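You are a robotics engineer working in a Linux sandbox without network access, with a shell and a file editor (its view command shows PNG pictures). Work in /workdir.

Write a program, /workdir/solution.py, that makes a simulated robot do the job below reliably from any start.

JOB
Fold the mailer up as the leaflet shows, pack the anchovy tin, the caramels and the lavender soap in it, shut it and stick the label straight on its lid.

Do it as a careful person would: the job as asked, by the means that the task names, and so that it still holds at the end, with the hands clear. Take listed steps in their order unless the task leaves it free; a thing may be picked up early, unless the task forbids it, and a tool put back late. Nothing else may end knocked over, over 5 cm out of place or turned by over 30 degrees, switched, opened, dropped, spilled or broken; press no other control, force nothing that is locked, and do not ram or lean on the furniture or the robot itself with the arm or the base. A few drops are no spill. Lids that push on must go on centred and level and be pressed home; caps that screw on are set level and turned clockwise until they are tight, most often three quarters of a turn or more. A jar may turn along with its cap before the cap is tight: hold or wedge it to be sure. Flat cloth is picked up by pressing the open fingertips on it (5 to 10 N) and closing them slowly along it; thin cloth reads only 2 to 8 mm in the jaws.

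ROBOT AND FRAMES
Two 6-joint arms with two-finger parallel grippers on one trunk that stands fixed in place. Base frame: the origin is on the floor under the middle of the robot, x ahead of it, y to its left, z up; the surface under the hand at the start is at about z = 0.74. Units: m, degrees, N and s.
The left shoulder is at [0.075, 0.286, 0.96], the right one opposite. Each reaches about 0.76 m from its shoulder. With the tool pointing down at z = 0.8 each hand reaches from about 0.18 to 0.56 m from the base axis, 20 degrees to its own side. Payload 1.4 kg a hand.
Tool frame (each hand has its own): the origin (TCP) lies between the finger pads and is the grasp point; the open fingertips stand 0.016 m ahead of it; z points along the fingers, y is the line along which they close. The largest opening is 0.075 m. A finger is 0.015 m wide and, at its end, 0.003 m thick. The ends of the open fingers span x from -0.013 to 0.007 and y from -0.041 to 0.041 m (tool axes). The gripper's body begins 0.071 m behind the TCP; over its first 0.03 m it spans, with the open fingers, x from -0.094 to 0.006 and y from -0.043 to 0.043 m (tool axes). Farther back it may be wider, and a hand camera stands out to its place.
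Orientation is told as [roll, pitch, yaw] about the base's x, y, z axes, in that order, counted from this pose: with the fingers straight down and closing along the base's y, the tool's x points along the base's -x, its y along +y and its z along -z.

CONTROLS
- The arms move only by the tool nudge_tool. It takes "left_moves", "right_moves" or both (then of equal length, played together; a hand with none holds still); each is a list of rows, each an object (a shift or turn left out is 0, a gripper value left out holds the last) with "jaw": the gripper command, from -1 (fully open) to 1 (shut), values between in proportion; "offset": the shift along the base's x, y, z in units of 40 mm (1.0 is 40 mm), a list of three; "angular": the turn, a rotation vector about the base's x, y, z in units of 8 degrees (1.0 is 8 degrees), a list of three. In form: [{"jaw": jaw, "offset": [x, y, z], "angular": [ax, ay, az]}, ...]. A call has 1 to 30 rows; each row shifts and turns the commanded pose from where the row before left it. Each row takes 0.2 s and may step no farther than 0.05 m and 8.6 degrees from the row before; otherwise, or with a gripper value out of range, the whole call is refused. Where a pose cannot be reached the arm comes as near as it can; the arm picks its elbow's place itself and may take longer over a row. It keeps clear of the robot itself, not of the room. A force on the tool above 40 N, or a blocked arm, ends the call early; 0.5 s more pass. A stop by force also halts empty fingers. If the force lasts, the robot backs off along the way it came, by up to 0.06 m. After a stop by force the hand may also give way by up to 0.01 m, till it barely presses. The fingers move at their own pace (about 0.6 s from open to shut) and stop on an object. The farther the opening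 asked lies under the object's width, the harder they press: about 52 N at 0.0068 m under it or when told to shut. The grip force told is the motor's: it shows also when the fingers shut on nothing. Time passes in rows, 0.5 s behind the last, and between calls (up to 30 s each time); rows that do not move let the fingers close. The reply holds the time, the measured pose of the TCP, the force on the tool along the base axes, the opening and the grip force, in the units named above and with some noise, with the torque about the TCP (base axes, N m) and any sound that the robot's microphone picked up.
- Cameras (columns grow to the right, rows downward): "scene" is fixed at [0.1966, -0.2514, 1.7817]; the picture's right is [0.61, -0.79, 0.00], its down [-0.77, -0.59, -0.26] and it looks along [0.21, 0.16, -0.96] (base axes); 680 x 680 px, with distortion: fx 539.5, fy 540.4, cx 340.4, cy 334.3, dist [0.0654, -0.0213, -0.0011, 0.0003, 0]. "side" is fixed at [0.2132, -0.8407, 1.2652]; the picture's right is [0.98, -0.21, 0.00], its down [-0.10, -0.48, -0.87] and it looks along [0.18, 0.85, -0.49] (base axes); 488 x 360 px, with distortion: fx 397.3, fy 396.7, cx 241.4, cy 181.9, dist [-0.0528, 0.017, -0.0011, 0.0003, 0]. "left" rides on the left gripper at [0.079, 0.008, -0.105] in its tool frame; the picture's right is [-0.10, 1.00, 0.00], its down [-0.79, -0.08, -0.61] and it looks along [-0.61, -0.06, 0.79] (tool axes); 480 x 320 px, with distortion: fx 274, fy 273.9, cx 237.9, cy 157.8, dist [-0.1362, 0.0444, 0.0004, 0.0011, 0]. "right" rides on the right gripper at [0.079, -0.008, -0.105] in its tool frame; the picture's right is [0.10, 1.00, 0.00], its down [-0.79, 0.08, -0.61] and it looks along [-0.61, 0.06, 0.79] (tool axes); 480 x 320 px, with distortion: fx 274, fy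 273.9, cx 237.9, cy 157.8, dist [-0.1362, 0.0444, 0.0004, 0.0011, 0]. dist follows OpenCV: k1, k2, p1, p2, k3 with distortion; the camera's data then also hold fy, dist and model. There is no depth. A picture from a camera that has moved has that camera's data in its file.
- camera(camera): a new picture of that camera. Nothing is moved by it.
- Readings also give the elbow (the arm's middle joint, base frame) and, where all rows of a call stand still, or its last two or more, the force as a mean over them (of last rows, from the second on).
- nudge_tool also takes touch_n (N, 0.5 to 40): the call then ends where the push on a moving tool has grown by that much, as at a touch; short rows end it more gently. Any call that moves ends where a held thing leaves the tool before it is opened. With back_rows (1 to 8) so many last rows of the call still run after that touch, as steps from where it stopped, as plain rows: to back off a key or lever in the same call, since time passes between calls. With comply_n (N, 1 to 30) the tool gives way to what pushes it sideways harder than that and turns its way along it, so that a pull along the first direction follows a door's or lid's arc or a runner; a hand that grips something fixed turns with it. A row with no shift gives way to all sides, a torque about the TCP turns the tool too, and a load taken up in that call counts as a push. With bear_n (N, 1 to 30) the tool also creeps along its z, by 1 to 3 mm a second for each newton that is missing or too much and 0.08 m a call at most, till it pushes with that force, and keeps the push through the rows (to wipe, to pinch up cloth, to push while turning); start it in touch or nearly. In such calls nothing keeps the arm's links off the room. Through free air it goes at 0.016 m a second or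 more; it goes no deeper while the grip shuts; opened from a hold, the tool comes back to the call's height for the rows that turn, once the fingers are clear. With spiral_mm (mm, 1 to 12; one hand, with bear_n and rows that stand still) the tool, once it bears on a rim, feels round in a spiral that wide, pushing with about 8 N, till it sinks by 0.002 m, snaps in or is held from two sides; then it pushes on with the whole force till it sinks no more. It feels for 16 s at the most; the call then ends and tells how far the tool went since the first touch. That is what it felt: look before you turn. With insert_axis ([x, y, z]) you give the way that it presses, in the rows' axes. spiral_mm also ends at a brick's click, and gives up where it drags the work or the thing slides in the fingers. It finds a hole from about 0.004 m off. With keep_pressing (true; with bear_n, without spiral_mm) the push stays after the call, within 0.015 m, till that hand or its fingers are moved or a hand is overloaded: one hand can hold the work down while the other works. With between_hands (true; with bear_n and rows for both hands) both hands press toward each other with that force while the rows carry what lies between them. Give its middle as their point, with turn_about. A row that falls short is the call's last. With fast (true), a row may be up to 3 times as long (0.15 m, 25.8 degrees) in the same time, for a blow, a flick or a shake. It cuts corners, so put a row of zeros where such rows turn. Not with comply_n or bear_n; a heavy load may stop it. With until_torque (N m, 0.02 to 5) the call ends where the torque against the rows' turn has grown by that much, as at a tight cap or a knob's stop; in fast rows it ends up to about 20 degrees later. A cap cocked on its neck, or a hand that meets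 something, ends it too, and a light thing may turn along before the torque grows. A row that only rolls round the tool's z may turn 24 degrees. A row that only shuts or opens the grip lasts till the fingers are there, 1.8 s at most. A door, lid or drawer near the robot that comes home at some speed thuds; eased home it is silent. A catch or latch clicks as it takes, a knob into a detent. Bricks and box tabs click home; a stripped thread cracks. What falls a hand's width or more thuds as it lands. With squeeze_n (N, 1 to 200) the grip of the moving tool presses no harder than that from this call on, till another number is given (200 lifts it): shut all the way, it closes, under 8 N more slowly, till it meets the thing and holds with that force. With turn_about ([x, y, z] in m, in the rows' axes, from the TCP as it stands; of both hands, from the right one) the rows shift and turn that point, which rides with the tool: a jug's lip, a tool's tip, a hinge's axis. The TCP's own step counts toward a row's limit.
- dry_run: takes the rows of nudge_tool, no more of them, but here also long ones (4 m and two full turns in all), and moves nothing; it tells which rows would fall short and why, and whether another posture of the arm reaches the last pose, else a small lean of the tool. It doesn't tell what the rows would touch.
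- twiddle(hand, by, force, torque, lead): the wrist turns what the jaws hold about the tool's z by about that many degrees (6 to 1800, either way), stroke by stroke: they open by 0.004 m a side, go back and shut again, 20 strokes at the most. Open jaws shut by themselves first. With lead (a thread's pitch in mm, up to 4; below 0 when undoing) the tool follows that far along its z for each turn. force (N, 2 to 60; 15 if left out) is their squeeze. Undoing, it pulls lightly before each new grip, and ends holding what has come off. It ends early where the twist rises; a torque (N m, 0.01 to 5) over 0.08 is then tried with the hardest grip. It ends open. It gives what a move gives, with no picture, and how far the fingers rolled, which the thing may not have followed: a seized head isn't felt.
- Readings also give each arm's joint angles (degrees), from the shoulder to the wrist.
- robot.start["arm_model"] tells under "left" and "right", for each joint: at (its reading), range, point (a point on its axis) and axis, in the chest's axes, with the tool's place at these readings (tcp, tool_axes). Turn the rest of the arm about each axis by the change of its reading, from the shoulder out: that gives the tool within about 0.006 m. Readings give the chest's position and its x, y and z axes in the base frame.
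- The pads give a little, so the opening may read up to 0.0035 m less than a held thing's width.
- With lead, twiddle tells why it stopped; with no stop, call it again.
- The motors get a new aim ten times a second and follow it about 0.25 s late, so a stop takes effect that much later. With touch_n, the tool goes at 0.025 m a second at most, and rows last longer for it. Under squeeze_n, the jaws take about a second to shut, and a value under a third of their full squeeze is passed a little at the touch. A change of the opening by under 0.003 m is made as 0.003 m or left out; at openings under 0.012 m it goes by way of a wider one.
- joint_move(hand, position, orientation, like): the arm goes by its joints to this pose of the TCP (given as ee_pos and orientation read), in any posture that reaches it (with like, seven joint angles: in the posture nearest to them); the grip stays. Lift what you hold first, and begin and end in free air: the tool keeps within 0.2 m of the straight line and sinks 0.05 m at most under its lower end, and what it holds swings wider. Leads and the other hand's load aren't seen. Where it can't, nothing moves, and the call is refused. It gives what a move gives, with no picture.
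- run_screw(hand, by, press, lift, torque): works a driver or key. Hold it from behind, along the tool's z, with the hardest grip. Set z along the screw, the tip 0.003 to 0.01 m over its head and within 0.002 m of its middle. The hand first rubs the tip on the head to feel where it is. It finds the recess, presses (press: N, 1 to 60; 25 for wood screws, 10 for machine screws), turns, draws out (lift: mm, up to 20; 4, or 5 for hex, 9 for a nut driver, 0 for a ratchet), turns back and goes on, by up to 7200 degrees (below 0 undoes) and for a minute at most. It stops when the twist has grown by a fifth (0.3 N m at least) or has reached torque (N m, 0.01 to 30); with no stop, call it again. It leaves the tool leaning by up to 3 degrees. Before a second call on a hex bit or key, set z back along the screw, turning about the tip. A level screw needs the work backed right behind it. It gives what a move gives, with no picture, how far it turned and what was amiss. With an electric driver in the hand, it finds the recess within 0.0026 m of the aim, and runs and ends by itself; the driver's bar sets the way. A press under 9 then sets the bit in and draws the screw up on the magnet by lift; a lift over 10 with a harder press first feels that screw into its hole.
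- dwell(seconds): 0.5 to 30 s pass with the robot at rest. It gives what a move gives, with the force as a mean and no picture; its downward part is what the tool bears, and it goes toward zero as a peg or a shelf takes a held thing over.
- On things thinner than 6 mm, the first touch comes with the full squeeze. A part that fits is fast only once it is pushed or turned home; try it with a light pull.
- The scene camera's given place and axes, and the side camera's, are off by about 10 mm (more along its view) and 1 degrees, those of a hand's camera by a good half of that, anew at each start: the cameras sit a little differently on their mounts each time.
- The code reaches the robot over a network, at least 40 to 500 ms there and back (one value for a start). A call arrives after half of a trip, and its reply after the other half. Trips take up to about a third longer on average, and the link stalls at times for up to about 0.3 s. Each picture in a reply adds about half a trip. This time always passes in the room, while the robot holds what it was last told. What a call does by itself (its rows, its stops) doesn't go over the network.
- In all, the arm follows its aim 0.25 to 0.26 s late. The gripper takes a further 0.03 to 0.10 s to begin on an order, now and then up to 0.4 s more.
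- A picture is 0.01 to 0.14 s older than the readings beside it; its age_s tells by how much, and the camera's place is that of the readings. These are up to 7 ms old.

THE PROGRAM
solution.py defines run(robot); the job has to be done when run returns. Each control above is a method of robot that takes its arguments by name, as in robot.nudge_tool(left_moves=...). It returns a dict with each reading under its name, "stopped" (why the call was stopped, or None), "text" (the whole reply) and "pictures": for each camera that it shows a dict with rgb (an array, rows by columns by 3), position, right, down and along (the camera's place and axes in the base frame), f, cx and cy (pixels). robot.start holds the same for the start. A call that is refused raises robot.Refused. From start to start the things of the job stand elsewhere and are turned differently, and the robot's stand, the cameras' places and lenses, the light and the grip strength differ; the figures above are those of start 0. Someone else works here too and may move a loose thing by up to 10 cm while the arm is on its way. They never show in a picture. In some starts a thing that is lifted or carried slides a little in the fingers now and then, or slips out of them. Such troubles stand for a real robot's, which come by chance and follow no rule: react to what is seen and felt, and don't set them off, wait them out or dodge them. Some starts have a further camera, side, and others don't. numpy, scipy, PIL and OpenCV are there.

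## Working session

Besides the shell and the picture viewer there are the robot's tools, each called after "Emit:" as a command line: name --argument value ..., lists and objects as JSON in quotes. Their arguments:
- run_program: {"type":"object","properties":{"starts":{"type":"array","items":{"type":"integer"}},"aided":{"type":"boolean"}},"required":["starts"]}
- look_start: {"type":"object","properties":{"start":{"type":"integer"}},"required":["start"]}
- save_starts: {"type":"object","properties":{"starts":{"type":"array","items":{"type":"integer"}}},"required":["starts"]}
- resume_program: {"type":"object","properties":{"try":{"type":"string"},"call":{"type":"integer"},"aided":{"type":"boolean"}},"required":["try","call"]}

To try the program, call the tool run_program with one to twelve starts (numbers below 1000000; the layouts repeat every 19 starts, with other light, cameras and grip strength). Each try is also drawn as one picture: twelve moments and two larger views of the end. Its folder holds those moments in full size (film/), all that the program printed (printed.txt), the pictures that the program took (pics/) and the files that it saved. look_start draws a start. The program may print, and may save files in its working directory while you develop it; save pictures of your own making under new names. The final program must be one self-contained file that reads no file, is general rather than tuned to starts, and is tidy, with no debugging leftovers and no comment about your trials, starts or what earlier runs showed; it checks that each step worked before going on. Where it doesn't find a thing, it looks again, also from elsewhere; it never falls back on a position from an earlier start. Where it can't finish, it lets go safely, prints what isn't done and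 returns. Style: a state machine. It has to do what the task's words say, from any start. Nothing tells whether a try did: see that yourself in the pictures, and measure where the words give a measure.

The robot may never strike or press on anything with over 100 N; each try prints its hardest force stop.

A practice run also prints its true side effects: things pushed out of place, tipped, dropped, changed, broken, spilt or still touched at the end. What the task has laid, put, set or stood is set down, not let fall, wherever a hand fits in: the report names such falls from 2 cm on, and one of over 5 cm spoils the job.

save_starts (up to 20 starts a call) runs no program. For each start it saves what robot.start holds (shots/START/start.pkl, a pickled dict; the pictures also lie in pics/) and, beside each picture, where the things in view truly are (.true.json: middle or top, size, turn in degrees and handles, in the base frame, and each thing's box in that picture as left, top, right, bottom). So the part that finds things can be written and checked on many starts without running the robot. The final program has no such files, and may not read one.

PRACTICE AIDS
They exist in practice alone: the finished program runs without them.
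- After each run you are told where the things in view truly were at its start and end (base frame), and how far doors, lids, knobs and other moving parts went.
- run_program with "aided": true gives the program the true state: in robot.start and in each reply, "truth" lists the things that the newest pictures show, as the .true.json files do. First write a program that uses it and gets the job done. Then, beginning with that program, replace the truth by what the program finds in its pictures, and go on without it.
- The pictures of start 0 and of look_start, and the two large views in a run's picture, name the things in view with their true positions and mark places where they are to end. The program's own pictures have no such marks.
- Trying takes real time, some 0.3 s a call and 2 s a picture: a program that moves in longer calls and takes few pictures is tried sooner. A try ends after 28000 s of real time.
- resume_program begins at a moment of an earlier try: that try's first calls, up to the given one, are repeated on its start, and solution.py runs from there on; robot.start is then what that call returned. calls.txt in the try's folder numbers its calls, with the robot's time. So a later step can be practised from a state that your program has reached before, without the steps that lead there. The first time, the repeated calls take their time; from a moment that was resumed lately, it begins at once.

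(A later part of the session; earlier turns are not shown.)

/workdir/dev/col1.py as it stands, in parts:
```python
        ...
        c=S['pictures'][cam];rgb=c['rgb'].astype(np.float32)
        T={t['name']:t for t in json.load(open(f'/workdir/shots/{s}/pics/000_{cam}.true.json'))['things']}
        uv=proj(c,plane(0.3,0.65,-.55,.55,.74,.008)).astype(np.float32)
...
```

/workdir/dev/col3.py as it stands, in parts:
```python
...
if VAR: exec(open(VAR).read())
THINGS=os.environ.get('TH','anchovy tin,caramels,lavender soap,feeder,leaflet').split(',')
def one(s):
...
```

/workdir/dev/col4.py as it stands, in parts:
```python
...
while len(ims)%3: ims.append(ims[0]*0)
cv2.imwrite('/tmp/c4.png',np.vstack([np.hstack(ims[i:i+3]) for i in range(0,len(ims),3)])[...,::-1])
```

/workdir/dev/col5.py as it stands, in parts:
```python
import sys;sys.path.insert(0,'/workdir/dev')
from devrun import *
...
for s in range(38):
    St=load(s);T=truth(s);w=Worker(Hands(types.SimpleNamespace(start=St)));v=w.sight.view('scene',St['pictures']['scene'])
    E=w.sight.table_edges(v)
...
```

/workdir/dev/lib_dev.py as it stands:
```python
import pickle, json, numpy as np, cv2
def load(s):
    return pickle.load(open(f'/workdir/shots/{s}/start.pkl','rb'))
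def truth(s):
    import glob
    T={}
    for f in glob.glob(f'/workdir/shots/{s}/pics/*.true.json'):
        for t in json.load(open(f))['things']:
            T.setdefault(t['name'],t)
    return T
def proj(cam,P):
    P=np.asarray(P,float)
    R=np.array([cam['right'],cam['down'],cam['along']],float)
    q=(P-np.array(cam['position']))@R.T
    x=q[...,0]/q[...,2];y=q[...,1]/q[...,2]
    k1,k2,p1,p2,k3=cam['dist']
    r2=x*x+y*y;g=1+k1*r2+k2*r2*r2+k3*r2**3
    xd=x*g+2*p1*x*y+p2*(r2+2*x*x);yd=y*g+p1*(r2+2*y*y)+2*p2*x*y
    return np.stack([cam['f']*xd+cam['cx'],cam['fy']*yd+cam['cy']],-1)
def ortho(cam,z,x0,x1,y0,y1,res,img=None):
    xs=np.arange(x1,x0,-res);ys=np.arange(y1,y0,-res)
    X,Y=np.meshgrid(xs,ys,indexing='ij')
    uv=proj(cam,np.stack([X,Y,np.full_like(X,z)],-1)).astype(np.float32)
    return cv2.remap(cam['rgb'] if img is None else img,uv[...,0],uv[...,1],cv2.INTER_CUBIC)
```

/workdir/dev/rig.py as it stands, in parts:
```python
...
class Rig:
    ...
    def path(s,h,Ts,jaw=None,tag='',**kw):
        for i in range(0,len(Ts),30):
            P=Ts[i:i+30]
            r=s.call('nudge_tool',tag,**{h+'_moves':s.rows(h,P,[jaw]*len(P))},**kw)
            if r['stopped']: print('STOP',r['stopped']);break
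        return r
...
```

```bash
cd /workdir/dev; python - <<'EOF'
import sys;sys.path.insert(0,'/workdir/dev')
from lib_dev import *
ims=[];sh=[]
for s,cam in ((24,'scene'),(64,'scene'),(72,'scene'),(33,'scene'),(24,'left'),(47,'left'),(76,'left'),(46,'scene')):
    c=load(s)['pictures'][cam];T={t['name']:t for t in json.load(open(f'/workdir/shots/{s}/pics/000_{cam}.true.json'))['things']}
    l,t,r,b=T['anchovy tin']['box'];cx,cy=(l+r)//2,(t+b)//2;h=42 if cam=='scene' else 70
    pad=cv2.copyMakeBorder(c['rgb'],80,80,80,80,cv2.BORDER_CONSTANT);tile=cv2.resize(pad[cy+80-h:cy+80+h,cx+80-h:cx+80+h],(300,300),interpolation=cv2.INTER_CUBIC)
    ims.append(tile);f=tile.astype(np.float32);tab=np.median(f.reshape(-1,3),0);f=f*np.array([1.05,1,.92])/tab
    sh.append(np.repeat(np.clip((f@[.5,.5,-1])*400,0,255).astype(np.uint8)[...,None],3,2))
cv2.imwrite('/tmp/c4.png',np.vstack([np.hstack(ims[:4]),np.hstack(sh[:4]),np.hstack(ims[4:]),np.hstack(sh[4:])])[...,::-1])
EOF
```

```text
(no output)
```

View /tmp/c4.png

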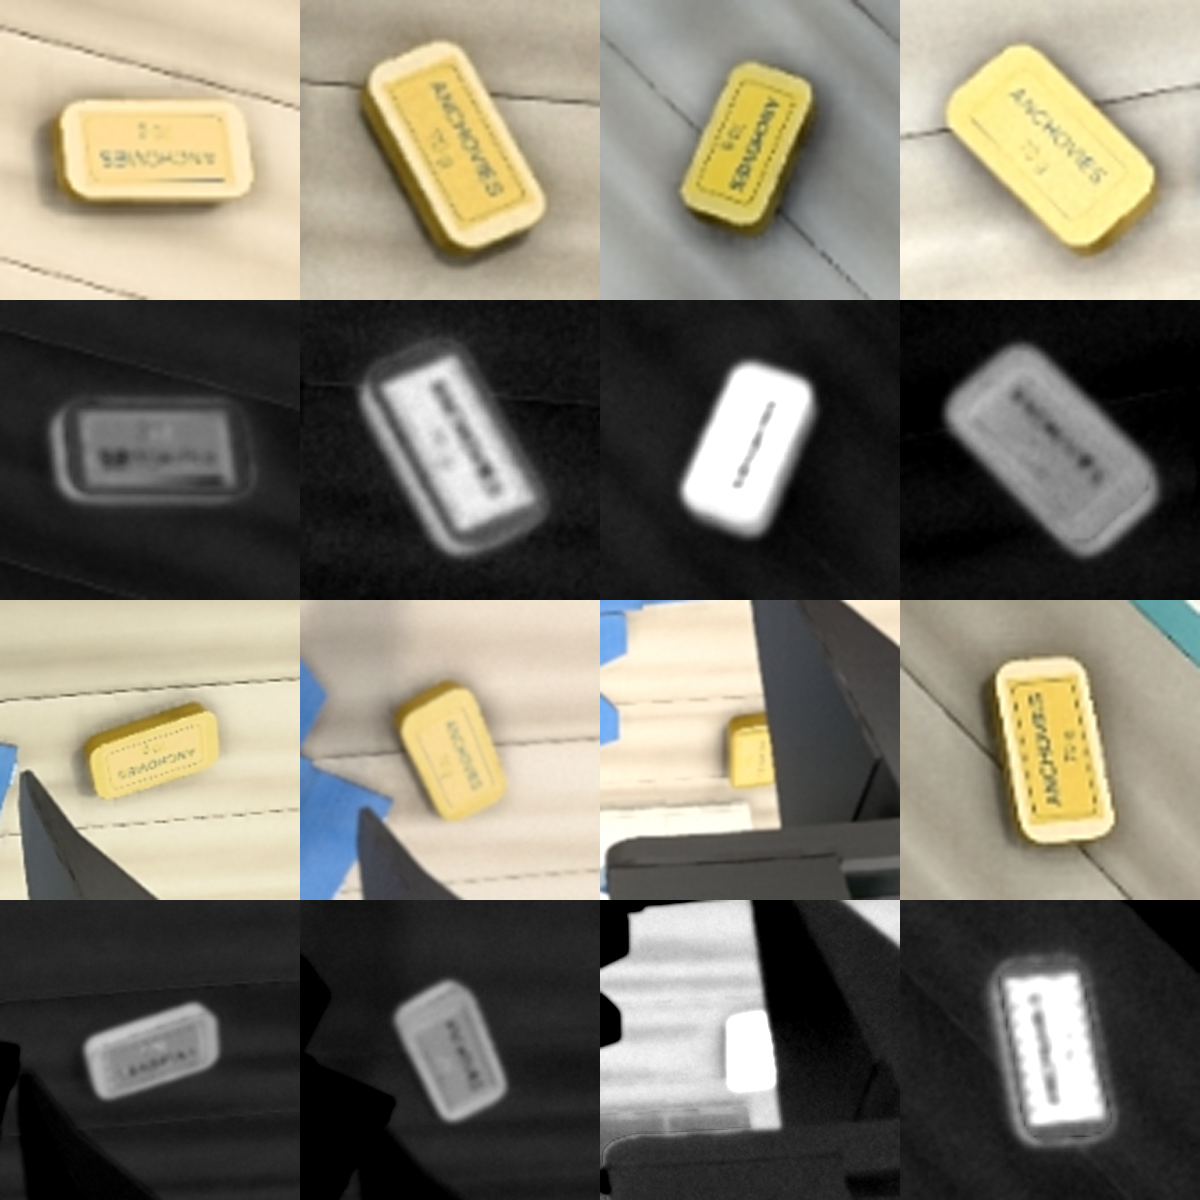

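```bash
cd /workdir; cat src/z_job.py src/g_lid.py; sed -n 1,72p src/b_mailer.py | grep -n -A12 "^GOODS"
```

```text
# ---------------------------------------------------------------- the job

# A step: whether it is done, its moves, the choices of arguments for them, and how far creases may be folded afterwards.
Step = namedtuple("Step", "name done moves ways ranges")
ATTEMPTS, MISHAPS = 7, 30
# For each kind of crease: its first and its greatest fold, the angle to which it should spring back, and the least that will do.
FOLDS = {"back": (156, 162, 90, 74), "front": (158, 164, 90, 74), "ear": (142, 158, 86, 66), "wing": (155, 165, 92, 74),
         "tuck": (105, 125, 55, 38)}


class Job(Planner):
    """The state machine. Each state is a method that gives the next state."""

    def __init__(self, hands):
        super().__init__(hands)
        self.step, self.way, self.attempts, self.mishaps, self.surveyed = None, None, Counter(), 0, False

    def further(self, crease):
        """How far to fold a crease for it to spring back as it should."""
        first, most, aim, _ = FOLDS[crease.split()[-1]]
        last = self.folds.get(crease, 0.0)
        return first if last < first else min(last + max(aim - self.angles[crease], 0.0) / 0.55, most)

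    def stays(self, crease, short):
        """Whether a crease is no more than so many degrees short of its angle, or will do and can't be folded farther."""
        _, most, aim, least = FOLDS[crease.split()[-1]]
        return self.angles[crease] > (least if self.folds.get(crease, 0.0) >= most else aim - short)

    def agenda(self):
        """The steps in their order."""
        a, further, stays, sides = self.angles, self.further, self.stays, ("right", "left")
        begun = bool(self.locked) or max(a[c] for c in CREASES if "ear" in c) > 30
        back = {("back",): (20, 116), ("lid",): (-16, 24), **{(h + " wing",): (-8, 32) for h in HANDS},
                **{(h + " back ear",): (-24, 12) for h in HANDS}}
        steps = [Step("crease the front and back walls", min(a["front"], a["back"]) > 24, "crease_walls", [(h,) for h in sides],
                      {("back",): (0, 72), ("front",): (0, 72)}),
                 Step("raise the back wall", a["back"] > 43, "overfold_back", [(h, 105) for h in HANDS], back),
                 Step("stand the back wall up", begun or stays("back", 5), "overfold_back", [(h, further("back")) for h in HANDS], back),
                 Step("stand the front wall up", begun or stays("front", 5), "overfold_front", [(h, further("front")) for h in sides],
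                      {("front",): (20, 116), **{(h + " front ear",): (-24, 12) for h in HANDS}})]
        for hand, end in (("right", "front"), ("left", "front"), ("right", "back"), ("left", "back")):
            ear = f"{hand} {end} ear"
            steps.append(Step(f"fold the {ear} in", a[hand + " outer"] > 35 or stays(ear, 11), "fold_ear",
                              [(hand, end, further(ear))], {(ear,): (-20, 120)}))
        for hand in sides:
            bends = {(hand + " outer",): (0, 96), (hand + " top", hand + " inner"): (0, 30)}
            steps.append(Step(f"raise the {hand} side", a[hand + " outer"] > 35, "raise_side", [(hand,)], bends))
            steps.append(Step(f"roll the {hand} side in", hand in self.locked, "roll_side", [(hand, twist) for twist in (8, 15)],
                              {(hand + " outer",): (0, 96), (hand + " top",): (0, 92), (hand + " inner",): (0, 116),
                               ("front",): (68, 96), ("back",): (68, 96),
                               **{(f"{OTHER[hand]} {end} ear",): (40, 108) for end in ("front", "back")}}))
        steps += [Step(f"pack the {name}", name in self.stowed, "pack", [(name,)], {}) for name in GOODS]
        steps.append(Step("draw the goods off the walls", self.huddled, "huddle", [()], {}))
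        for hand in sides:
            wing = hand + " wing"
            steps.append(Step(f"fold the {wing} in", a["lid"] > 60 or stays(wing, 11), "fold_wing", [(hand, further(wing))],
                              {("lid",): (-20, 28), (wing,): (0, 120)}))
        steps.append(Step("crease the tuck flap", a["lid"] > 60 or stays("tuck", 10), "crease_tuck", [(further("tuck"),)],
                          {("lid",): (-20, 28), ("tuck",): (0, 100)}))
        steps.append(Step("shut the lid", "lid" in self.square, "shut_lid", [(110,)], {("lid",): (0, 96)}))
        steps.append(Step("stick the label on", self.labelled, "stick_label", [self.label_grip()], {}))
        return steps

    def withdraw(self, hand):
        """Ease any push, let go of the card, and draw back; a load stays in the jaws."""
        arm = self.hands[hand]
        if hand in self.loads and self.hands.carrying and not self.holding(self.carried):
            self.release(hand, 0.075)
        self.hands.ease(hand)
        if hand not in self.loads and arm.opening > 0.0015:
            self.hands.grip(hand, jaws_at(min(arm.opening + 0.02, 0.075)), squeeze_n=200)
        arm.contact, router = TIP, self.router(hand)
        if arm.tip[2] < TABLE + 0.14:
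            ways = [shifted(arm.goal, 0.07 * unit(way)) for way in (-arm.goal[:3, 2], UP - arm.goal[:3, 2], UP, arm.points[0] - arm.tip)]
            self.hands.go(hand, max(ways, key=lambda T: router.room(line(arm.goal, T, 0.01)).sum()), step=0.012)

    # ------------------------------------------------------------ states

    def surveying(self):
        self.survey()
        self.surveyed = True
        return "choosing"

    def choosing(self):
        self.step = next((step for step in self.agenda() if not step.done), None)
        if self.step is None:
            return "finishing"
        self.attempts[self.step.name] += 1
        return "arranging" if self.attempts[self.step.name] <= ATTEMPTS else "finishing"

    def arranging(self):
        attempts = self.attempts[self.step.name]
        enough = np.inf if self.way is None else LEAST * (attempts - 1.5 if self.loads else max(1, attempts))
        self.way = self.arrange([step for step in self.agenda() if not step.done], enough)
        return "working"

    def working(self):
        self.trace(f"== {self.step.name} {self.way}")
        getattr(self, self.step.moves)(*self.way)
        return "checking"

    def checking(self):
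        for hand in HANDS:
            self.park(hand)
        self.expect(self.check(self.step.ranges, 0.005), "the mailer can't be seen")
        if self.step.moves == "roll_side" and self.attempts[self.step.name] > 1 and self.angles[self.way[0] + " outer"] > 82:
            self.lock(self.way[0])
        if self.step.moves == "shut_lid" and "lid" in self.square:
            self.check_lid()
        return "choosing"

    def recovering(self):
        """Get the hands clear, and find out how things stand."""
        self.mishaps += 1
        if self.mishaps > MISHAPS:
            return "finishing"
        if not self.surveyed:
            return "surveying"
        for move in (self.withdraw, self.park):
            for hand in sorted(HANDS, key=lambda h: h == self.holder):
                with suppress(Trouble):
                    move(hand)
        if not self.reassess(self.step.ranges):
            self.seek(["mailer"])
        loose = [name for name in GOODS if name not in self.stowed and not (self.hands.carrying and name == self.carried)]
        lost = [thing for thing in ["feeder"] * (not self.peeled) + loose if not self.locate(thing, 0.003)]
        if lost:
            self.seek(lost)
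        return "choosing"

    def finishing(self):
        for hand in HANDS:
            with suppress(Trouble, self.hands.robot.Refused):
                if hand in self.loads:
                    self.put_back(hand)
                self.rise(hand, 0.1)
                self.park(hand) if self.surveyed else self.stand_aside(hand)
        left = [step.name for step in self.agenda() if not step.done] if self.surveyed else ["find the things"]
        print("Not done: " + "; ".join(left) if left else "The mailer is folded, packed, shut and labelled.")

    def advance(self, state):
        """Go through one state. Gives the next, or None at the end."""
        try:
            return getattr(self, state)()
        except Exception as trouble:
            print(f"While {state}: {trouble}")
            self.trace("caught")
            if self.step and (isinstance(trouble, Moved) or state == "arranging"):
                self.attempts[self.step.name] -= 0.75 if isinstance(trouble, Moved) else 0.5
            return None if state == "finishing" else "recovering"


def run(robot):
    job, state = Job(Hands(robot)), "surveying"
    while state:
        state = job.advance(state)


# ---------------------------------------------------------------- the lid and the label

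LID_TOP = 0.0657
SHUT_LID = {"lid": 91.2, "tuck": 88.0, "left wing": 92.0, "right wing": 92.0}
LABEL_PLACE = frame([0.0, -0.02, LID_TOP])  # as the leaflet shows it from above


def across(tilt, lean=30.0):
    """Axes of the right tool with its jaws across the lid's edge."""
    return aim(0, tilt, 0) @ DOWN @ aim(90, 0, lean)


class Closer(Packer):
    """The moves that shut the mailer and label it."""

    peeled = labelled = False

    def fold_wing(self, hand, fold):
        s, wing, helper = SIDE[hand], hand + " wing", OTHER[hand]
        swings = [(48, -6, -32), (46, -2, -31), (40, 39, -30)]

        def station(a):
            lid = self.angles["lid"] + np.interp(a, [0, 18, 45, 90, 155], [0, 11, 8, 2, -5])
            T = folded({**self.angles, wing: a, "lid": lid})[wing]
            R = sided(hand, *[np.interp(a, [0, 75, 155], k) for k in zip(*swings)])
            return tip_at(place(T, [0.176, s * 0.129, -0.005]), R), T[:3, 2], np.zeros(3)

        self.hold_side(helper, 14, -0.015)
        self.approach(hand, shifted(station(self.angles[wing] - 18)[0], [0, 0.04 * s, 0.01]), 0.12, SHUT)
        self.go(hand, station(self.angles[wing] - 18)[0], step=0.012, rest=1, free=True)
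        self.hands.settle(hand)
        force = self.swing(hand, wing, fold, station, 2.0, most=4.5, step=10, gain=100)
        self.set_crease(hand, wing, station, min(force, 1.5))
        self.leave(hand, -0.012 * station(self.angles[wing])[1], 0.06)
        self.let_go(helper)

    def crease_tuck(self, fold):
        """Pinch the tuck flap and turn it forward about its crease, while the lid is bent back."""
        def pinched(lid, tuck, depth=0.25):
            T = folded({**self.angles, "lid": lid, "tuck": tuck})["tuck"]
            return tip_at(place(T, [depth, 0.0, CARD / 2]), across(self.angles["back"] - 90 + lid + tuck, 34))

        def bend(*stops):
            for last, stop in zip(stops, stops[1:]):
                marks = np.linspace(last, stop, 7)[1:]
                self.angles.update(lid=stop[0], tuck=stop[1])
                self.follow({"right": [pinched(*m[:2]) for m in marks]}, pushes={"right": [m[2] * AHEAD for m in marks]})
                self.trace(f"bent {stop}", "right")

        self.hold_side("left", 14, -0.015)
        self.approach("right", shifted(pinched(self.angles["lid"], self.angles["tuck"], 0.257), -0.1 * LEFT), 0.15, jaws_at(0.04))
        lid, tuck = self.angles["lid"], self.angles["tuck"]
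        self.go("right", pinched(lid, tuck), step=0.012, rest=1, free=True)
        self.hands.settle("right")
        self.hands.grip("right", SHUT, squeeze_n=30)
        self.trace(f"pinched {self.hands['right'].opening}", "right")
        bend((lid, tuck, 0), *[stop for stop in ((-3, 28, 2.2), (-10, 66, 3.0)) if stop[1] > tuck + 10], (-22, fold, 3.4))
        self.hands.call("dwell", seconds=8)
        self.folds["tuck"] = fold
        bend((-22, fold, 3.4), (-8, 78, 1.2), (2, 58, -0.5))
        self.hands.grip("right", jaws_at(0.03), squeeze_n=200)
        self.go("right", pinched(0, 58, 0.305), step=0.015)
        self.let_go("left")

    def shut_lid(self, tuck):
        """Lead the open right fingertips, one on the tuck flap and one behind the lid.

        The flap is bent no farther than it takes to get it in: its spring holds the lid shut.
        """
        # For each stop: the angles of the lid and the flap; how far (mm) from their crease the one tip lies on the
        # flap, and the other down the lid and off it; and the push (N) down the lid and into it.
        stops = [[0, 44, 38, -26, 16, 0, 0], [2, 63, 36, -14, 16, 1.2, 0], [6, 80, 35, -2, 14, 2.8, -0.3], [9, 96, 34, 12, 7, 3.7, -0.5],
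                 [12, tuck - 8, 34, 22, 0, 4, -0.3], [30, tuck - 6, 34, 24, 0, 3.6, 2.0], [45, tuck - 5, 34, 26, 0, 2.8, 2.2],
                 [56, tuck, 34, 27, 0, 2.5, 2.2], [69, tuck, 33, 27, 0, 2, 2.4], [73, 75, 27, 26, 0, 0.5, 3],
                 [81, 25, 22, 25, 0, 0, 3.5], [91, -8, 22, 24, 0, 0, 7]]

        def station(stop):
            panels = folded({**self.angles, "lid": stop[0], "tuck": stop[1]})
            lead = place(panels["tuck"], [0.2368 + stop[2] / 1000, 0.015, 0])
            trail = place(panels["lid"], [0.2368 - stop[3] / 1000, 0.015, -stop[4] / 1000])
            R = across(np.degrees(np.arctan2(trail[2] - lead[2], trail[0] - lead[0])))
            return tip_at((lead + trail) / 2, R), jaws_at(length(lead - trail)), panels["lid"][:3, :3] @ [-stop[5], 0, stop[6]]

        if self.angles["lid"] > 70:
            stops[:-2] = [[60, *stops[-2][1:5], 0, 0]]
        elif self.angles["lid"] > 20:
            stops = [[max(stop[0], self.angles["lid"]), *stop[1:]] for stop in stops]
        first, jaw, _ = station(stops[0])
        self.approach("right", first, 0.205, jaw)
        self.hands.settle("right")
        for last, stop in zip(stops, stops[1:]):
            poses, jaws, pushes = zip(*[station(k) for k in np.linspace(last, stop, 5)[1:]])
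            self.angles.update(lid=stop[0], tuck=max(stop[1], 90))
            self.follow({"right": poses}, {"right": jaws}, {"right": pushes}, squeeze_n=20)
            self.trace(f"forked {stop[:5]} {self.hands['right'].opening}", "right")
        for force in (7, 13, 19):
            self.press("right", -force * UP, 4)
            proud = self.hands["right"].tip[2] - place(self.hands["right"].goal, TIP)[2]
            self.trace(f"pressed {force}", "right")
            if proud < 0.006:
                self.hands.call("dwell", seconds=15)
                self.square |= set(SHUT_LID)
                self.angles.update(SHUT_LID)
                break
        self.let_go("right", 0.05)

    def check_lid(self):
        """The pictures don't tell a shut lid from one that is nearly shut, but they do show one that has sprung open."""
        self.measure(("lid",), 0, 96)
        if self.angles["lid"] < 70:
            self.square -= set(SHUT_LID)
        else:
            self.angles.update(SHUT_LID)

    def at_feeder(self, tilt, lean):
        """Poses before the free end of the label, on the way to it, on it, and as it comes off."""
        return [self.sight.pose("feeder") @ tip_at([x, 0, z], across(tilt + more, lean))
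                for x, z, more in ((-0.075, 0.078, 0), (-0.06, 0.076, 0), (-0.032, 0.073, 0), (-0.034, 0.095, 0), (-0.03, 0.125, 0), (-0.03, 0.165, 5))]

    def label_grip(self):
        """The tilt and the lean with which the right hand has room at the feeder."""
        if not self.peeled:
            router = Router(self.hands, "right", self.solids("feeder", *GOODS), 0.03)
            self.pinch = max(((tilt, lean) for tilt in (50, 45, 56, 40, 35) for lean in (-15, -30, 0, -45, 15)),
                             key=lambda way: min(0.015, router.room(self.at_feeder(*way)).min()))
        return self.pinch

    @property
    def peeling(self):
        """The poses at the feeder that are yet to come."""
        return [] if self.peeled else self.at_feeder(*self.pinch)[:3]

    def peel_label(self, tilt, lean):
        """Pinch the free end of the label and draw it off the feeder."""
        aimed = self.at_feeder(tilt, lean)[0]
        self.travel("right", aimed, 0.11, jaws_at(0.03))
        self.take_views(["right", "scene"])
        seen, poses = self.locate("feeder", 0.001), self.at_feeder(tilt, lean)
        if not seen or length((poses[0] - aimed)[:3, 3]) > 0.012:
            raise Moved("the label feeder has moved")
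        self.hands.go("right", *poses[1:3], step=0.006, rest=1, free=True)
        self.hands.settle("right")
        self.hands.grip("right", SHUT, squeeze_n=20)
        self.trace(f"pinched {self.hands['right'].opening}", "right")
        self.hands.go("right", *poses[3:], step=0.005, rest=1)
        self.take_views()
        left = agreement(self.fit(["feeder"], {})[2], "feeder")[1]
        self.trace(f"peeled {left}", "right")
        self.expect(left < 0.5, "the label has stayed on the feeder")
        self.peeled = True
        self.loads["right"] = place(inverse(tip_at([0, 0, 0], across(90, lean))), [[x, y, 0] for x in (0.03, 0.07) for y in (-0.04, 0.04)])

    def lay_label(self, lean):
        """Set the far edge of the label on the lid, and lower the rest about it."""
        def arc(a):
            return LABEL_PLACE @ tip_at([0.041 - 0.073 * np.cos(np.radians(a)), 0, 0.073 * np.sin(np.radians(a))], across(55, lean))

        self.approach("right", shifted(arc(42), 0.025 * UP), 0.16)
        self.go("right", shifted(arc(42), 0.008 * UP), step=0.008, rest=1, free=True)
        self.hands.settle("right")
        self.follow({"right": [arc(a) for a in np.linspace(42, 22, 8)]}, rest=1)
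        self.follow({"right": [arc(a) for a in np.linspace(22, 3, 8)]}, pushes={"right": -1.5 * UP}, rest=1)
        self.loads.pop("right", None)
        self.go("right", shifted(arc(3), [0.004, 0, 0.006]), step=0.002, jaw=jaws_at(0.014), squeeze_n=200, rest=2)
        self.go("right", shifted(arc(3), [-0.012, 0, 0.008]), step=0.002, rest=2)
        self.go("right", shifted(arc(3), [-0.035, 0, 0.012]), step=0.003, rest=2)
        self.go("right", LABEL_PLACE @ tip_at([-0.06, 0, 0.06], across(35, max(lean, -20))), rest=1, free=True)

    def dab_label(self, where=LABEL_PLACE):
        """Press the label on all over with the open fingertips, from its far edge to its near one."""
        def at(x, z):
            return where @ tip_at([x, 0, z], aim(0, 12, 0), SPINE)

        self.approach("right", at(0.036, 0.03), 0.11, jaws_at(0.022))
        for opening in (0.022, 0.066):
            self.go("right", at(0.036, 0.012), jaw=jaws_at(opening), rest=2)
            for x in np.linspace(0.039, -0.041, 8):
                self.follow({"right": [at(x, z) for z in (0.008, 0.003, 0, 0, 0, 0, 0.002, 0.008)]},
                            pushes={"right": [-force * UP for force in (0, 0, 3, 8, 8, 8, 0, 0)]})
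        self.go("right", at(-0.041, 0.055))

    def find_label(self):
        """The local pose of the label, if it lies on the lid."""
        self.look(0.006)
        self.sight.suppose("label", self.box @ shifted(LABEL_PLACE, 0.001 * UP))
        where = inverse(self.box) @ self.sight.pose("label") if self.locate("label", 0.004) else None
        del self.sight.heights["label"]
        return where if where is not None and length(where[:2, 3]) < 0.06 else None

    def stick_label(self, tilt, lean):
        if not self.peeled:
            self.peel_label(tilt, lean)
        where = None if "right" in self.loads else self.find_label()
        if where is None:
            self.lay_label(lean)
            where = self.find_label()
        self.dab_label(LABEL_PLACE if where is None else frame([*where[:2, 3], LID_TOP], rz(wrap(heading(where), 90))))
        self.park("right")
        self.expect(self.find_label() is not None, "the label isn't on the lid")
        self.labelled = True
65:GOODS = {
66-    "anchovy tin": {"size": (0.092, 0.048, 0.018), "hand": "left", "bed": 0.049, "aside": 0.0, "lean": 10},
67-    "caramels": {"size": (0.085, 0.042, 0.018), "hand": "left", "bed": -0.004, "aside": -0.009, "lean": 0},
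68-    "lavender soap": {"size": (0.062, 0.040, 0.018), "hand": "right", "bed": -0.053, "aside": -0.006, "lean": -10},
69-}
70-LABEL = rectangle(0.092, 0.091)  # in the feeder's frame, whose x points from the label's free end into the feeder
71-FEEDER, FEEDER_TOP = rectangle(0.118, 0.12) + [0.036, 0], 0.075
72-LEAFLET = frame(R=ry(-59))  # the sheet, in the frame of the middle of its lower edge
```

```bash
cd /workdir; cat src/h_plan.py
```

```text
# ---------------------------------------------------------------- making room

COARSE = BALLS[(RADII >= 0.025) | (BALLS[:, 0] == 3) & (BALLS[:, 3] > 0.005) | (BALLS[:, 3] == -0.086) & (abs(BALLS[:, 2]) > 0.02)
               | (BALLS[:, 1] == -0.1)]
PIVOT = np.array([0.04, 0.0, 0.0])  # the middle of the blank
HOME = on_table(0, 0, 0)
AMPLE, LEAST = 0.022, 0.006


def thinned(points, step=0.012):
    return np.unique(np.round(points / step), axis=0) * step


def apart(poses, pose):
    """How far poses on the table are from one; a turn counts by how far it takes a point 0.15 m out."""
    return np.hypot(length(poses[..., :3, 3] - pose[:3, 3]), 0.15 * length(poses[..., :3, 0] - pose[:3, 0]))


class Puppet:
    """An arm in a rehearsal: it is always where it is told to be."""

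    goal, contact, opening, force, push = HOME, TIP, 0.0, np.zeros(3), np.zeros(3)
    pose = property(lambda self: self.goal)
    tip = property(lambda self: place(self.goal, TIP))


class Rehearsal(Hands):
    """Stands in for the hands, and notes where they and the card would go."""

    def __init__(self, worker):
        self.worker, self.arms = worker, {h: Puppet() for h in HANDS}
        self.stops, self.pairs, self.card, self.aside = {}, [], np.zeros((0, 3)), []

    def call(self, *_, **__):
        pass

    settle = call

    def grip(self, hand, jaw, **_):
        self[hand].opening = 0.075 * (1 - np.mean(jaw)) / 2

    def follow(self, paths, jaws=None, rest=0, pushes=None, **_):
        for hand, path in paths.items():
            arm, jaw, push = self[hand], (jaws or {}).get(hand), (pushes or {}).get(hand)
            if jaw is not None:
                self.grip(hand, jaw)
            stops = zip(path, np.broadcast_to(0.0 if push is None else push, (len(path), 3)))
            for arm.goal, push in list(stops)[::-5][::-1]:
                self.stops.setdefault(hand, []).append((arm.goal, place(arm.goal, arm.contact), push, arm.opening))
        if len(self.stops) == 2:
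            self.pairs.append([len(self.stops[h]) - 1 for h in HANDS])
        self.card, self.heard = thinned(np.vstack([self.card, place(HOME, self.worker.outline())])), "click"


class Understudy(Closer):
    """Goes through a step without moving or looking, with the mailer at the origin."""

    box, peeling = HOME, []

    def __init__(self, worker):
        self.hands, self.sight = Rehearsal(self), SimpleNamespace(root=worker.sight.root)
        self.angles, self.square, self.locked = dict(worker.angles), set(worker.square), set(worker.locked)
        self.folds, self.loads, self.peeling = {}, {}, worker.peeling

    def check(self, *_):
        pass

    expect = take_views = check

    def approach(self, hand, local, height, jaw=None):
        self.follow({hand: [local]}, {hand: jaw})

    reach = approach

    def pack(self, name):
        for height in (0.0, 0.1):
            self.approach(GOODS[name]["hand"], self.bed(name) @ shifted(GRASP, height * UP), height, jaws_at(0.05))

    def huddle(self):
        self.pack([*GOODS][-1])

    def stick_label(self, tilt, lean):
        self.hands.aside = self.peeling
        self.lay_label(lean)
        self.dab_label()


class Planner(Closer):
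    """Finds a place at which the arms have room for the next steps, and slides the mailer there."""

    def rehearsals(self, steps):
        """For each step in turn, a rehearsal of each of its ways."""
        worker = self
        for step in steps:
            doubles = [Understudy(worker) for _ in step.ways]
            for worker, way in zip(doubles, step.ways):
                getattr(worker, step.moves)(*way)
            yield [double.hands for double in doubles]

    def card_room(self, points):
        """How far the card keeps from the robot and from the things that are to stay where they are."""
        return np.min([off_robot(self.hands["right"], points)] + [slab.distance(points) for slab in self.solids(*GOODS)], 0).min(-1)

    def margins(self, rehearsal, stations):
        """The least room that a rehearsed step has with the mailer at each station."""
        if len(stations) > 150:
            return np.concatenate([self.margins(rehearsal, part) for part in np.array_split(stations, len(stations) // 100 + 1)])
        shifts, radii, ordered = stations @ inverse(HOME), COARSE[:, 4], {}
        rooms = [self.card_room(place(shifts, rehearsal.card))]
        rooms += [stations[:, :3, 3] @ normal - offset - 0.03 for normal, offset in self.edges]
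        for hand, stops in rehearsal.stops.items():
            arm, (poses, points, pushes, openings) = self.hands[hand], map(np.array, zip(*stops))
            q, points, pushes = arm.posture(shifts[:, None] @ poses), place(shifts, points), pushes @ np.swapaxes(shifts[:, :3, :3], 1, 2)
            _, origins, axes = arm.chain(q)
            led = q - arm.errors[:6] + (np.cross(axes, points[..., None, :] - origins) * pushes[..., None, :]).sum(-1) / STIFFNESS
            balls, ordered[hand] = balls_at(arm, q, openings, COARSE), balls_at(arm, led, openings, COARSE)
            rooms += [np.minimum(arm.slack(q) + 0.004, (arm.room(led) + 4) * 0.003).min(1),
                      (np.minimum(off_robot(arm, ordered[hand]) + 0.004, off_robot(arm, balls) - 0.008) - radii).min((1, 2))]
            rooms += [(slab.distance(balls) - radii).min((1, 2)) for slab in self.solids(*GOODS)]
            rooms += [np.where(pushes[..., 2] < -0.9, points @ normal - offset + 0.01, 1).min(1) for normal, offset in self.edges]
        for pose in rehearsal.aside:
            balls = balls_at(self.hands["right"], self.hands["right"].posture(pose), 0.03, COARSE)
            rooms += [between(place(shifts, rehearsal.card), np.zeros(len(rehearsal.card)), balls, radii) - 0.012]
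        if rehearsal.pairs:
            near, (left, right) = COARSE[:, 0] < 2, (ordered[h][:, list(stops)] for h, stops in zip(HANDS, zip(*rehearsal.pairs)))
            rooms += [between(one[:, :, near], radii[near], other, radii).min(1) + 0.002 for one, other in ((left, right), (right, left))]
        return np.min(rooms, 0)

    def best_station(self, steps):
        """Where to do the next steps, and which of them: a lack of room is weighed against sliding the mailer once more."""
        def lacks(stations, count):
            rooms = np.array([np.max([self.margins(way, stations) for way in ways], 0) for ways in rehearsals[:count]])
            return (np.maximum(AMPLE - rooms, 0) / 0.014) ** 2 + 0.5 * apart(stations, on_table(0.38, 0, 0))

        rehearsals = list(self.rehearsals(steps))
        places = [(x, y, yaw) for x in np.arange(0.3, 0.49, 0.02) for y in np.arange(-0.09, 0.25, 0.03) for yaw in range(-24, 49, 8)]
        stations = np.array([self.box] + [on_table(*p) for p in places])
        ahead, stays = np.zeros(len(stations)), 0
        for lack in lacks(stations, len(steps))[::-1]:
            stays = 1 + stays * (ahead <= ahead.min() + 1)
            ahead = lack + np.minimum(ahead, ahead.min() + 1)
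        far = apart(stations, self.box)
        best = (ahead + 2 * far + (far > 1e-4)).argmin()
        near = stations[:1] if best == 0 else np.array([on_table(*np.add(places[best - 1], (x, y, yaw))) for x in np.linspace(-0.01, 0.01, 5)
                                                        for y in np.linspace(-0.02, 0.02, 5) for yaw in (-4, 0, 4)])
        self.trace(f"station for {stays[best]} steps")
        return near[lacks(near, stays[best]).sum(0).argmin()], steps[:stays[best]]

    def way_to(self, station):
        """Poses of the mailer, close together, that lead to a station: by way of a place where it has room to turn."""
        first, last = (np.r_[place(T, PIVOT)[:2], heading(T)] for T in (self.box, station))
        outline, ways = thinned(self.outline()), []
        for swing in {wrap(last[2] - first[2]), (last[2] - first[2]) % 360, (last[2] - first[2]) % -360}:
            end = np.r_[last[:2], first[2] + swing]
            ways += [[first, end]] + [[first, np.r_[spot, first[2]], np.r_[spot, end[2]], end]
                                      for spot in [first[:2], last[:2], *plane(0.3, 0.5, -0.08, 0.21, 0, 0.04).reshape(-1, 3)[:, :2]]]

        def poses(way):
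            stops = [stop for a, b in zip(way, way[1:])
                     for stop in np.linspace(a, b, int(np.ceil(length((b - a) * [1, 1, 0.0035]) / 0.02)) + 1)[1:]]
            return np.array([on_table(*stop) @ frame(-PIVOT) for stop in [first] + stops])

        def worth(path):
            room = np.min([self.card_room(place(path, outline))] + [place(path, PIVOT) @ n - offset - 0.06 for n, offset in self.edges], 0)
            return np.minimum(room - min(room[0] - 0.002, room[-1] - 0.002, AMPLE), 0).sum() - 0.0005 * len(path)

        return max(map(poses, ways), key=worth)

    def room_after(self, hand, shift, poses):
        """The room that a hand has at these poses after a shift that both hands make."""
        router = Router(self.hands, hand, self.solids(*GOODS), 0.0)
        router.other = place(shift, router.other)
        return router.room(shift @ poses)

    def spots(self, hand, to):
        """Local poses of spots, the best first, on which fingertips can press to slide the mailer to a pose."""
        s = SIDE[hand]
        if self.stowed:
            return [frame([-0.005, 0.0 if self.loads else s * 0.06, LID_TOP])] * ("lid" in self.square)
        if max(self.angles["front"], self.angles["back"]) > 25:
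            return [frame([-0.005, s * (0.14 if self.angles[hand + " outer"] < 15 else 0.035), CARD])]
        middle, swing = place(self.box, [0.03, 0, CARD]), wrap(heading(to) - heading(self.box))
        nearer = [0.38, 0.0, middle[2]] - (middle + place(to, [0.03, 0, CARD])) / 2
        between = inverse(self.box) @ frame(middle + nearer * min(1, 0.045 / length(nearer)), rz(-swing / 2))
        blank = [Slab(np.eye(4), outline, CARD) for *_, outline in PANELS.values()]

        def firm(spot):
            off_card = np.min([slab.distance(spot + np.c_[rectangle(0.02, 0.02), [0] * 4]) for slab in blank], 0).max()
            return off_card < 0.002 and all(place(T, spot) @ normal > offset + 0.02 for normal, offset in self.edges for T in (self.box, to))

        *far, near = place(between, np.outer([0.145, 0.125, 0.105, 0.08], s * LEFT))
        return [frame(spot, between[:3, :3]) for spot in (*filter(firm, far), near)]

    def handhold(self, hand, to):
        """The local pose in which a hand presses on the mailer to slide it to a pose, and the point of the tool that presses."""
        holds = [(self.on_side(hand, -0.005, twist, lean), FLANK, 0.008) for lean in (43, 32, 22) for twist in (14, 28, 0, 42, -14)
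                 if hand in self.locked and "lid" not in self.square]
        holds += [(spot @ tip_at([0, 0, 0], sided(hand, yaw, ahead, leftward)), TIP, 0.003 if holds else 0.015) for spot in self.spots(hand, to)
                  for leftward in (-25, -38, -15) for ahead in (10, 25, -5) for yaw in (0, 30, -30, -60, 60, -90)]
        poses, points, enough = zip(*holds)
        rooms = [self.router(hand, SHUT).room(self.box @ frame(height * UP) @ poses) for height in (0.012, 0.04)]
        rooms += [self.room_after(hand, to @ inverse(self.box), self.box @ poses)]
        best = np.min([*rooms, enough], 0).argmax()
        self.trace(f"hold {hand[0]} {best} of {len(holds)} {poses[best][:3, 3] * 1e3} room {np.array(rooms)[:, best] * 1e3}")
        return poses[best], points[best]

    def slide(self, path):
        """Press on the mailer with the empty hands and take it along some poses.

        Fingertips slip on it, so go on till it is seen to be at the last, as far as the arms have room.
        """
        hands, holds, start, end = [h for h in HANDS if h not in self.loads], {}, self.box, path[-1]
        for hand in sorted(hands, key=lambda h: -SIDE[h] * self.hands[h].tip[1]):
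            pose, self.hands[hand].contact = holds[hand] = self.handhold(hand, end)
            self.travel(hand, start @ shifted(pose, 0.015 * UP), 0.05 + pose[2, 3], SHUT)
        self.look(cameras=["scene", *HANDS])
        if apart(start, self.box) > 0.012:
            raise Moved("the mailer has moved")
        self.follow({h: line(shifted(pose, 0.015 * UP), pose, 0.005) for h, (pose, _) in holds.items()}, pushes=dict.fromkeys(hands, -4 * UP), rest=2)
        missing = np.inf
        for stroke in range(4):
            shifts = np.array([moved(A, gap(B, A) * k) for A, B in zip([self.box, *path], path) for k in (0.33, 0.67, 1)]) @ inverse(self.box)
            rooms = np.array([min(self.room_after(h, shift, self.hands[h].goal[None])[0] for h in hands) for shift in shifts])
            shifts = shifts[np.logical_and.accumulate(rooms > (0.002 if stroke else min(rooms[0] - 0.004, 0.002)))]
            if len(shifts) < 2:
                break
            self.take_along(hands, shifts)
            self.sight.suppose("mailer", moved(self.box, gap(shifts[-1] @ self.box, self.box) * 0.8))
            seen = self.look(0.012, cameras=[c for c in self.sight.cameras if c not in hands])
            if not seen or not 0.0035 < apart(self.box, end) < missing - 0.001:
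                break
            path, missing = [moved(self.box, gap(end, self.box) / 2), end], apart(self.box, end)
        self.lift_off(hands)
        self.expect(self.look(0.006), "the mailer can't be seen")

    def low_points(self, rehearsal, station):
        """Where the card and the hands come near the table in a rehearsed step."""
        shift, points = station @ inverse(HOME), [place(station @ inverse(HOME), rehearsal.card)]
        for hand, stops in rehearsal.stops.items():
            poses, _, _, openings = map(np.array, zip(*stops))
            balls = balls_at(self.hands[hand], self.hands[hand].posture(shift @ poses), openings)
            points += [(balls + RADII[:, None] * way).reshape(-1, 3) for way in np.vstack([np.eye(3), -np.eye(3)])]
        points = np.vstack(points)
        return thinned(points[points[:, 2] < TABLE + 0.03], 0.008)

    def clear(self, now, later):
        """Move the goods that lie at some points, to where they won't be in the way later either."""
        for name in GOODS:
            if name in self.sight.heights and not self.inside(name) and self.solid(name).distance(now).min() < 0.012:
                self.trace(f"clearing {name}")
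                self.clear_away(name, np.vstack([now, later()]))
                self.park(GOODS[name]["hand"])

    def put_back(self, hand):
        """Set what a hand still holds down where it came from."""
        if self.hands.carrying:
            self.put(self.carried, self.origin, 0.095)
            self.park(hand)
        else:
            self.travel(hand, self.at_feeder(*self.pinch)[3], 0.16)
            self.release(hand, 0.03)

    def arrange(self, steps, enough):
        """Make room for the first of the steps, unless it has enough. Gives the way to do it that has the most."""
        def busy():
            return np.vstack([self.low_points(max(ways, key=lambda way: min(AMPLE, self.margins(way, station[None])[0])), station)
                              for ways in self.rehearsals(covered) if ways[0].pairs])

        def rooms():
            return np.minimum([self.margins(way, self.box[None])[0] for way in ways], AMPLE)

        ways, station, covered = next(self.rehearsals(steps)), self.box, steps
        self.trace(f"rooms {rooms() * 1e3}")
        if rooms().max() < enough:
            station, covered = self.best_station(steps)
        if apart(station, self.box) > 0.001:
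            if self.hands.carrying:
                self.put_back(GOODS[self.carried]["hand"])
            path = self.way_to(station)
            self.trace(f"to {station[:2, 3] * 1e3} {heading(station):.0f} in {len(path)}")
            self.clear(place(path, thinned(self.outline())).reshape(-1, 3), busy)
            for _ in range(len(path) // 2 + 2):
                path = path[apart(path[:-1], self.box).argmin():]
                self.slide(np.array_split(path[1:], (len(path) + 4) // 6)[0])
                if apart(station, self.box) < (0.012 if rooms().max() > LEAST + 0.004 else 0.004):
                    break
            for hand in HANDS:
                self.park(hand)
            self.trace(f"rooms {rooms() * 1e3}")
        best = rooms().argmax()
        if ways[best].pairs:
            self.clear(self.low_points(ways[best], self.box), busy)
        return steps[0].ways[best]
```

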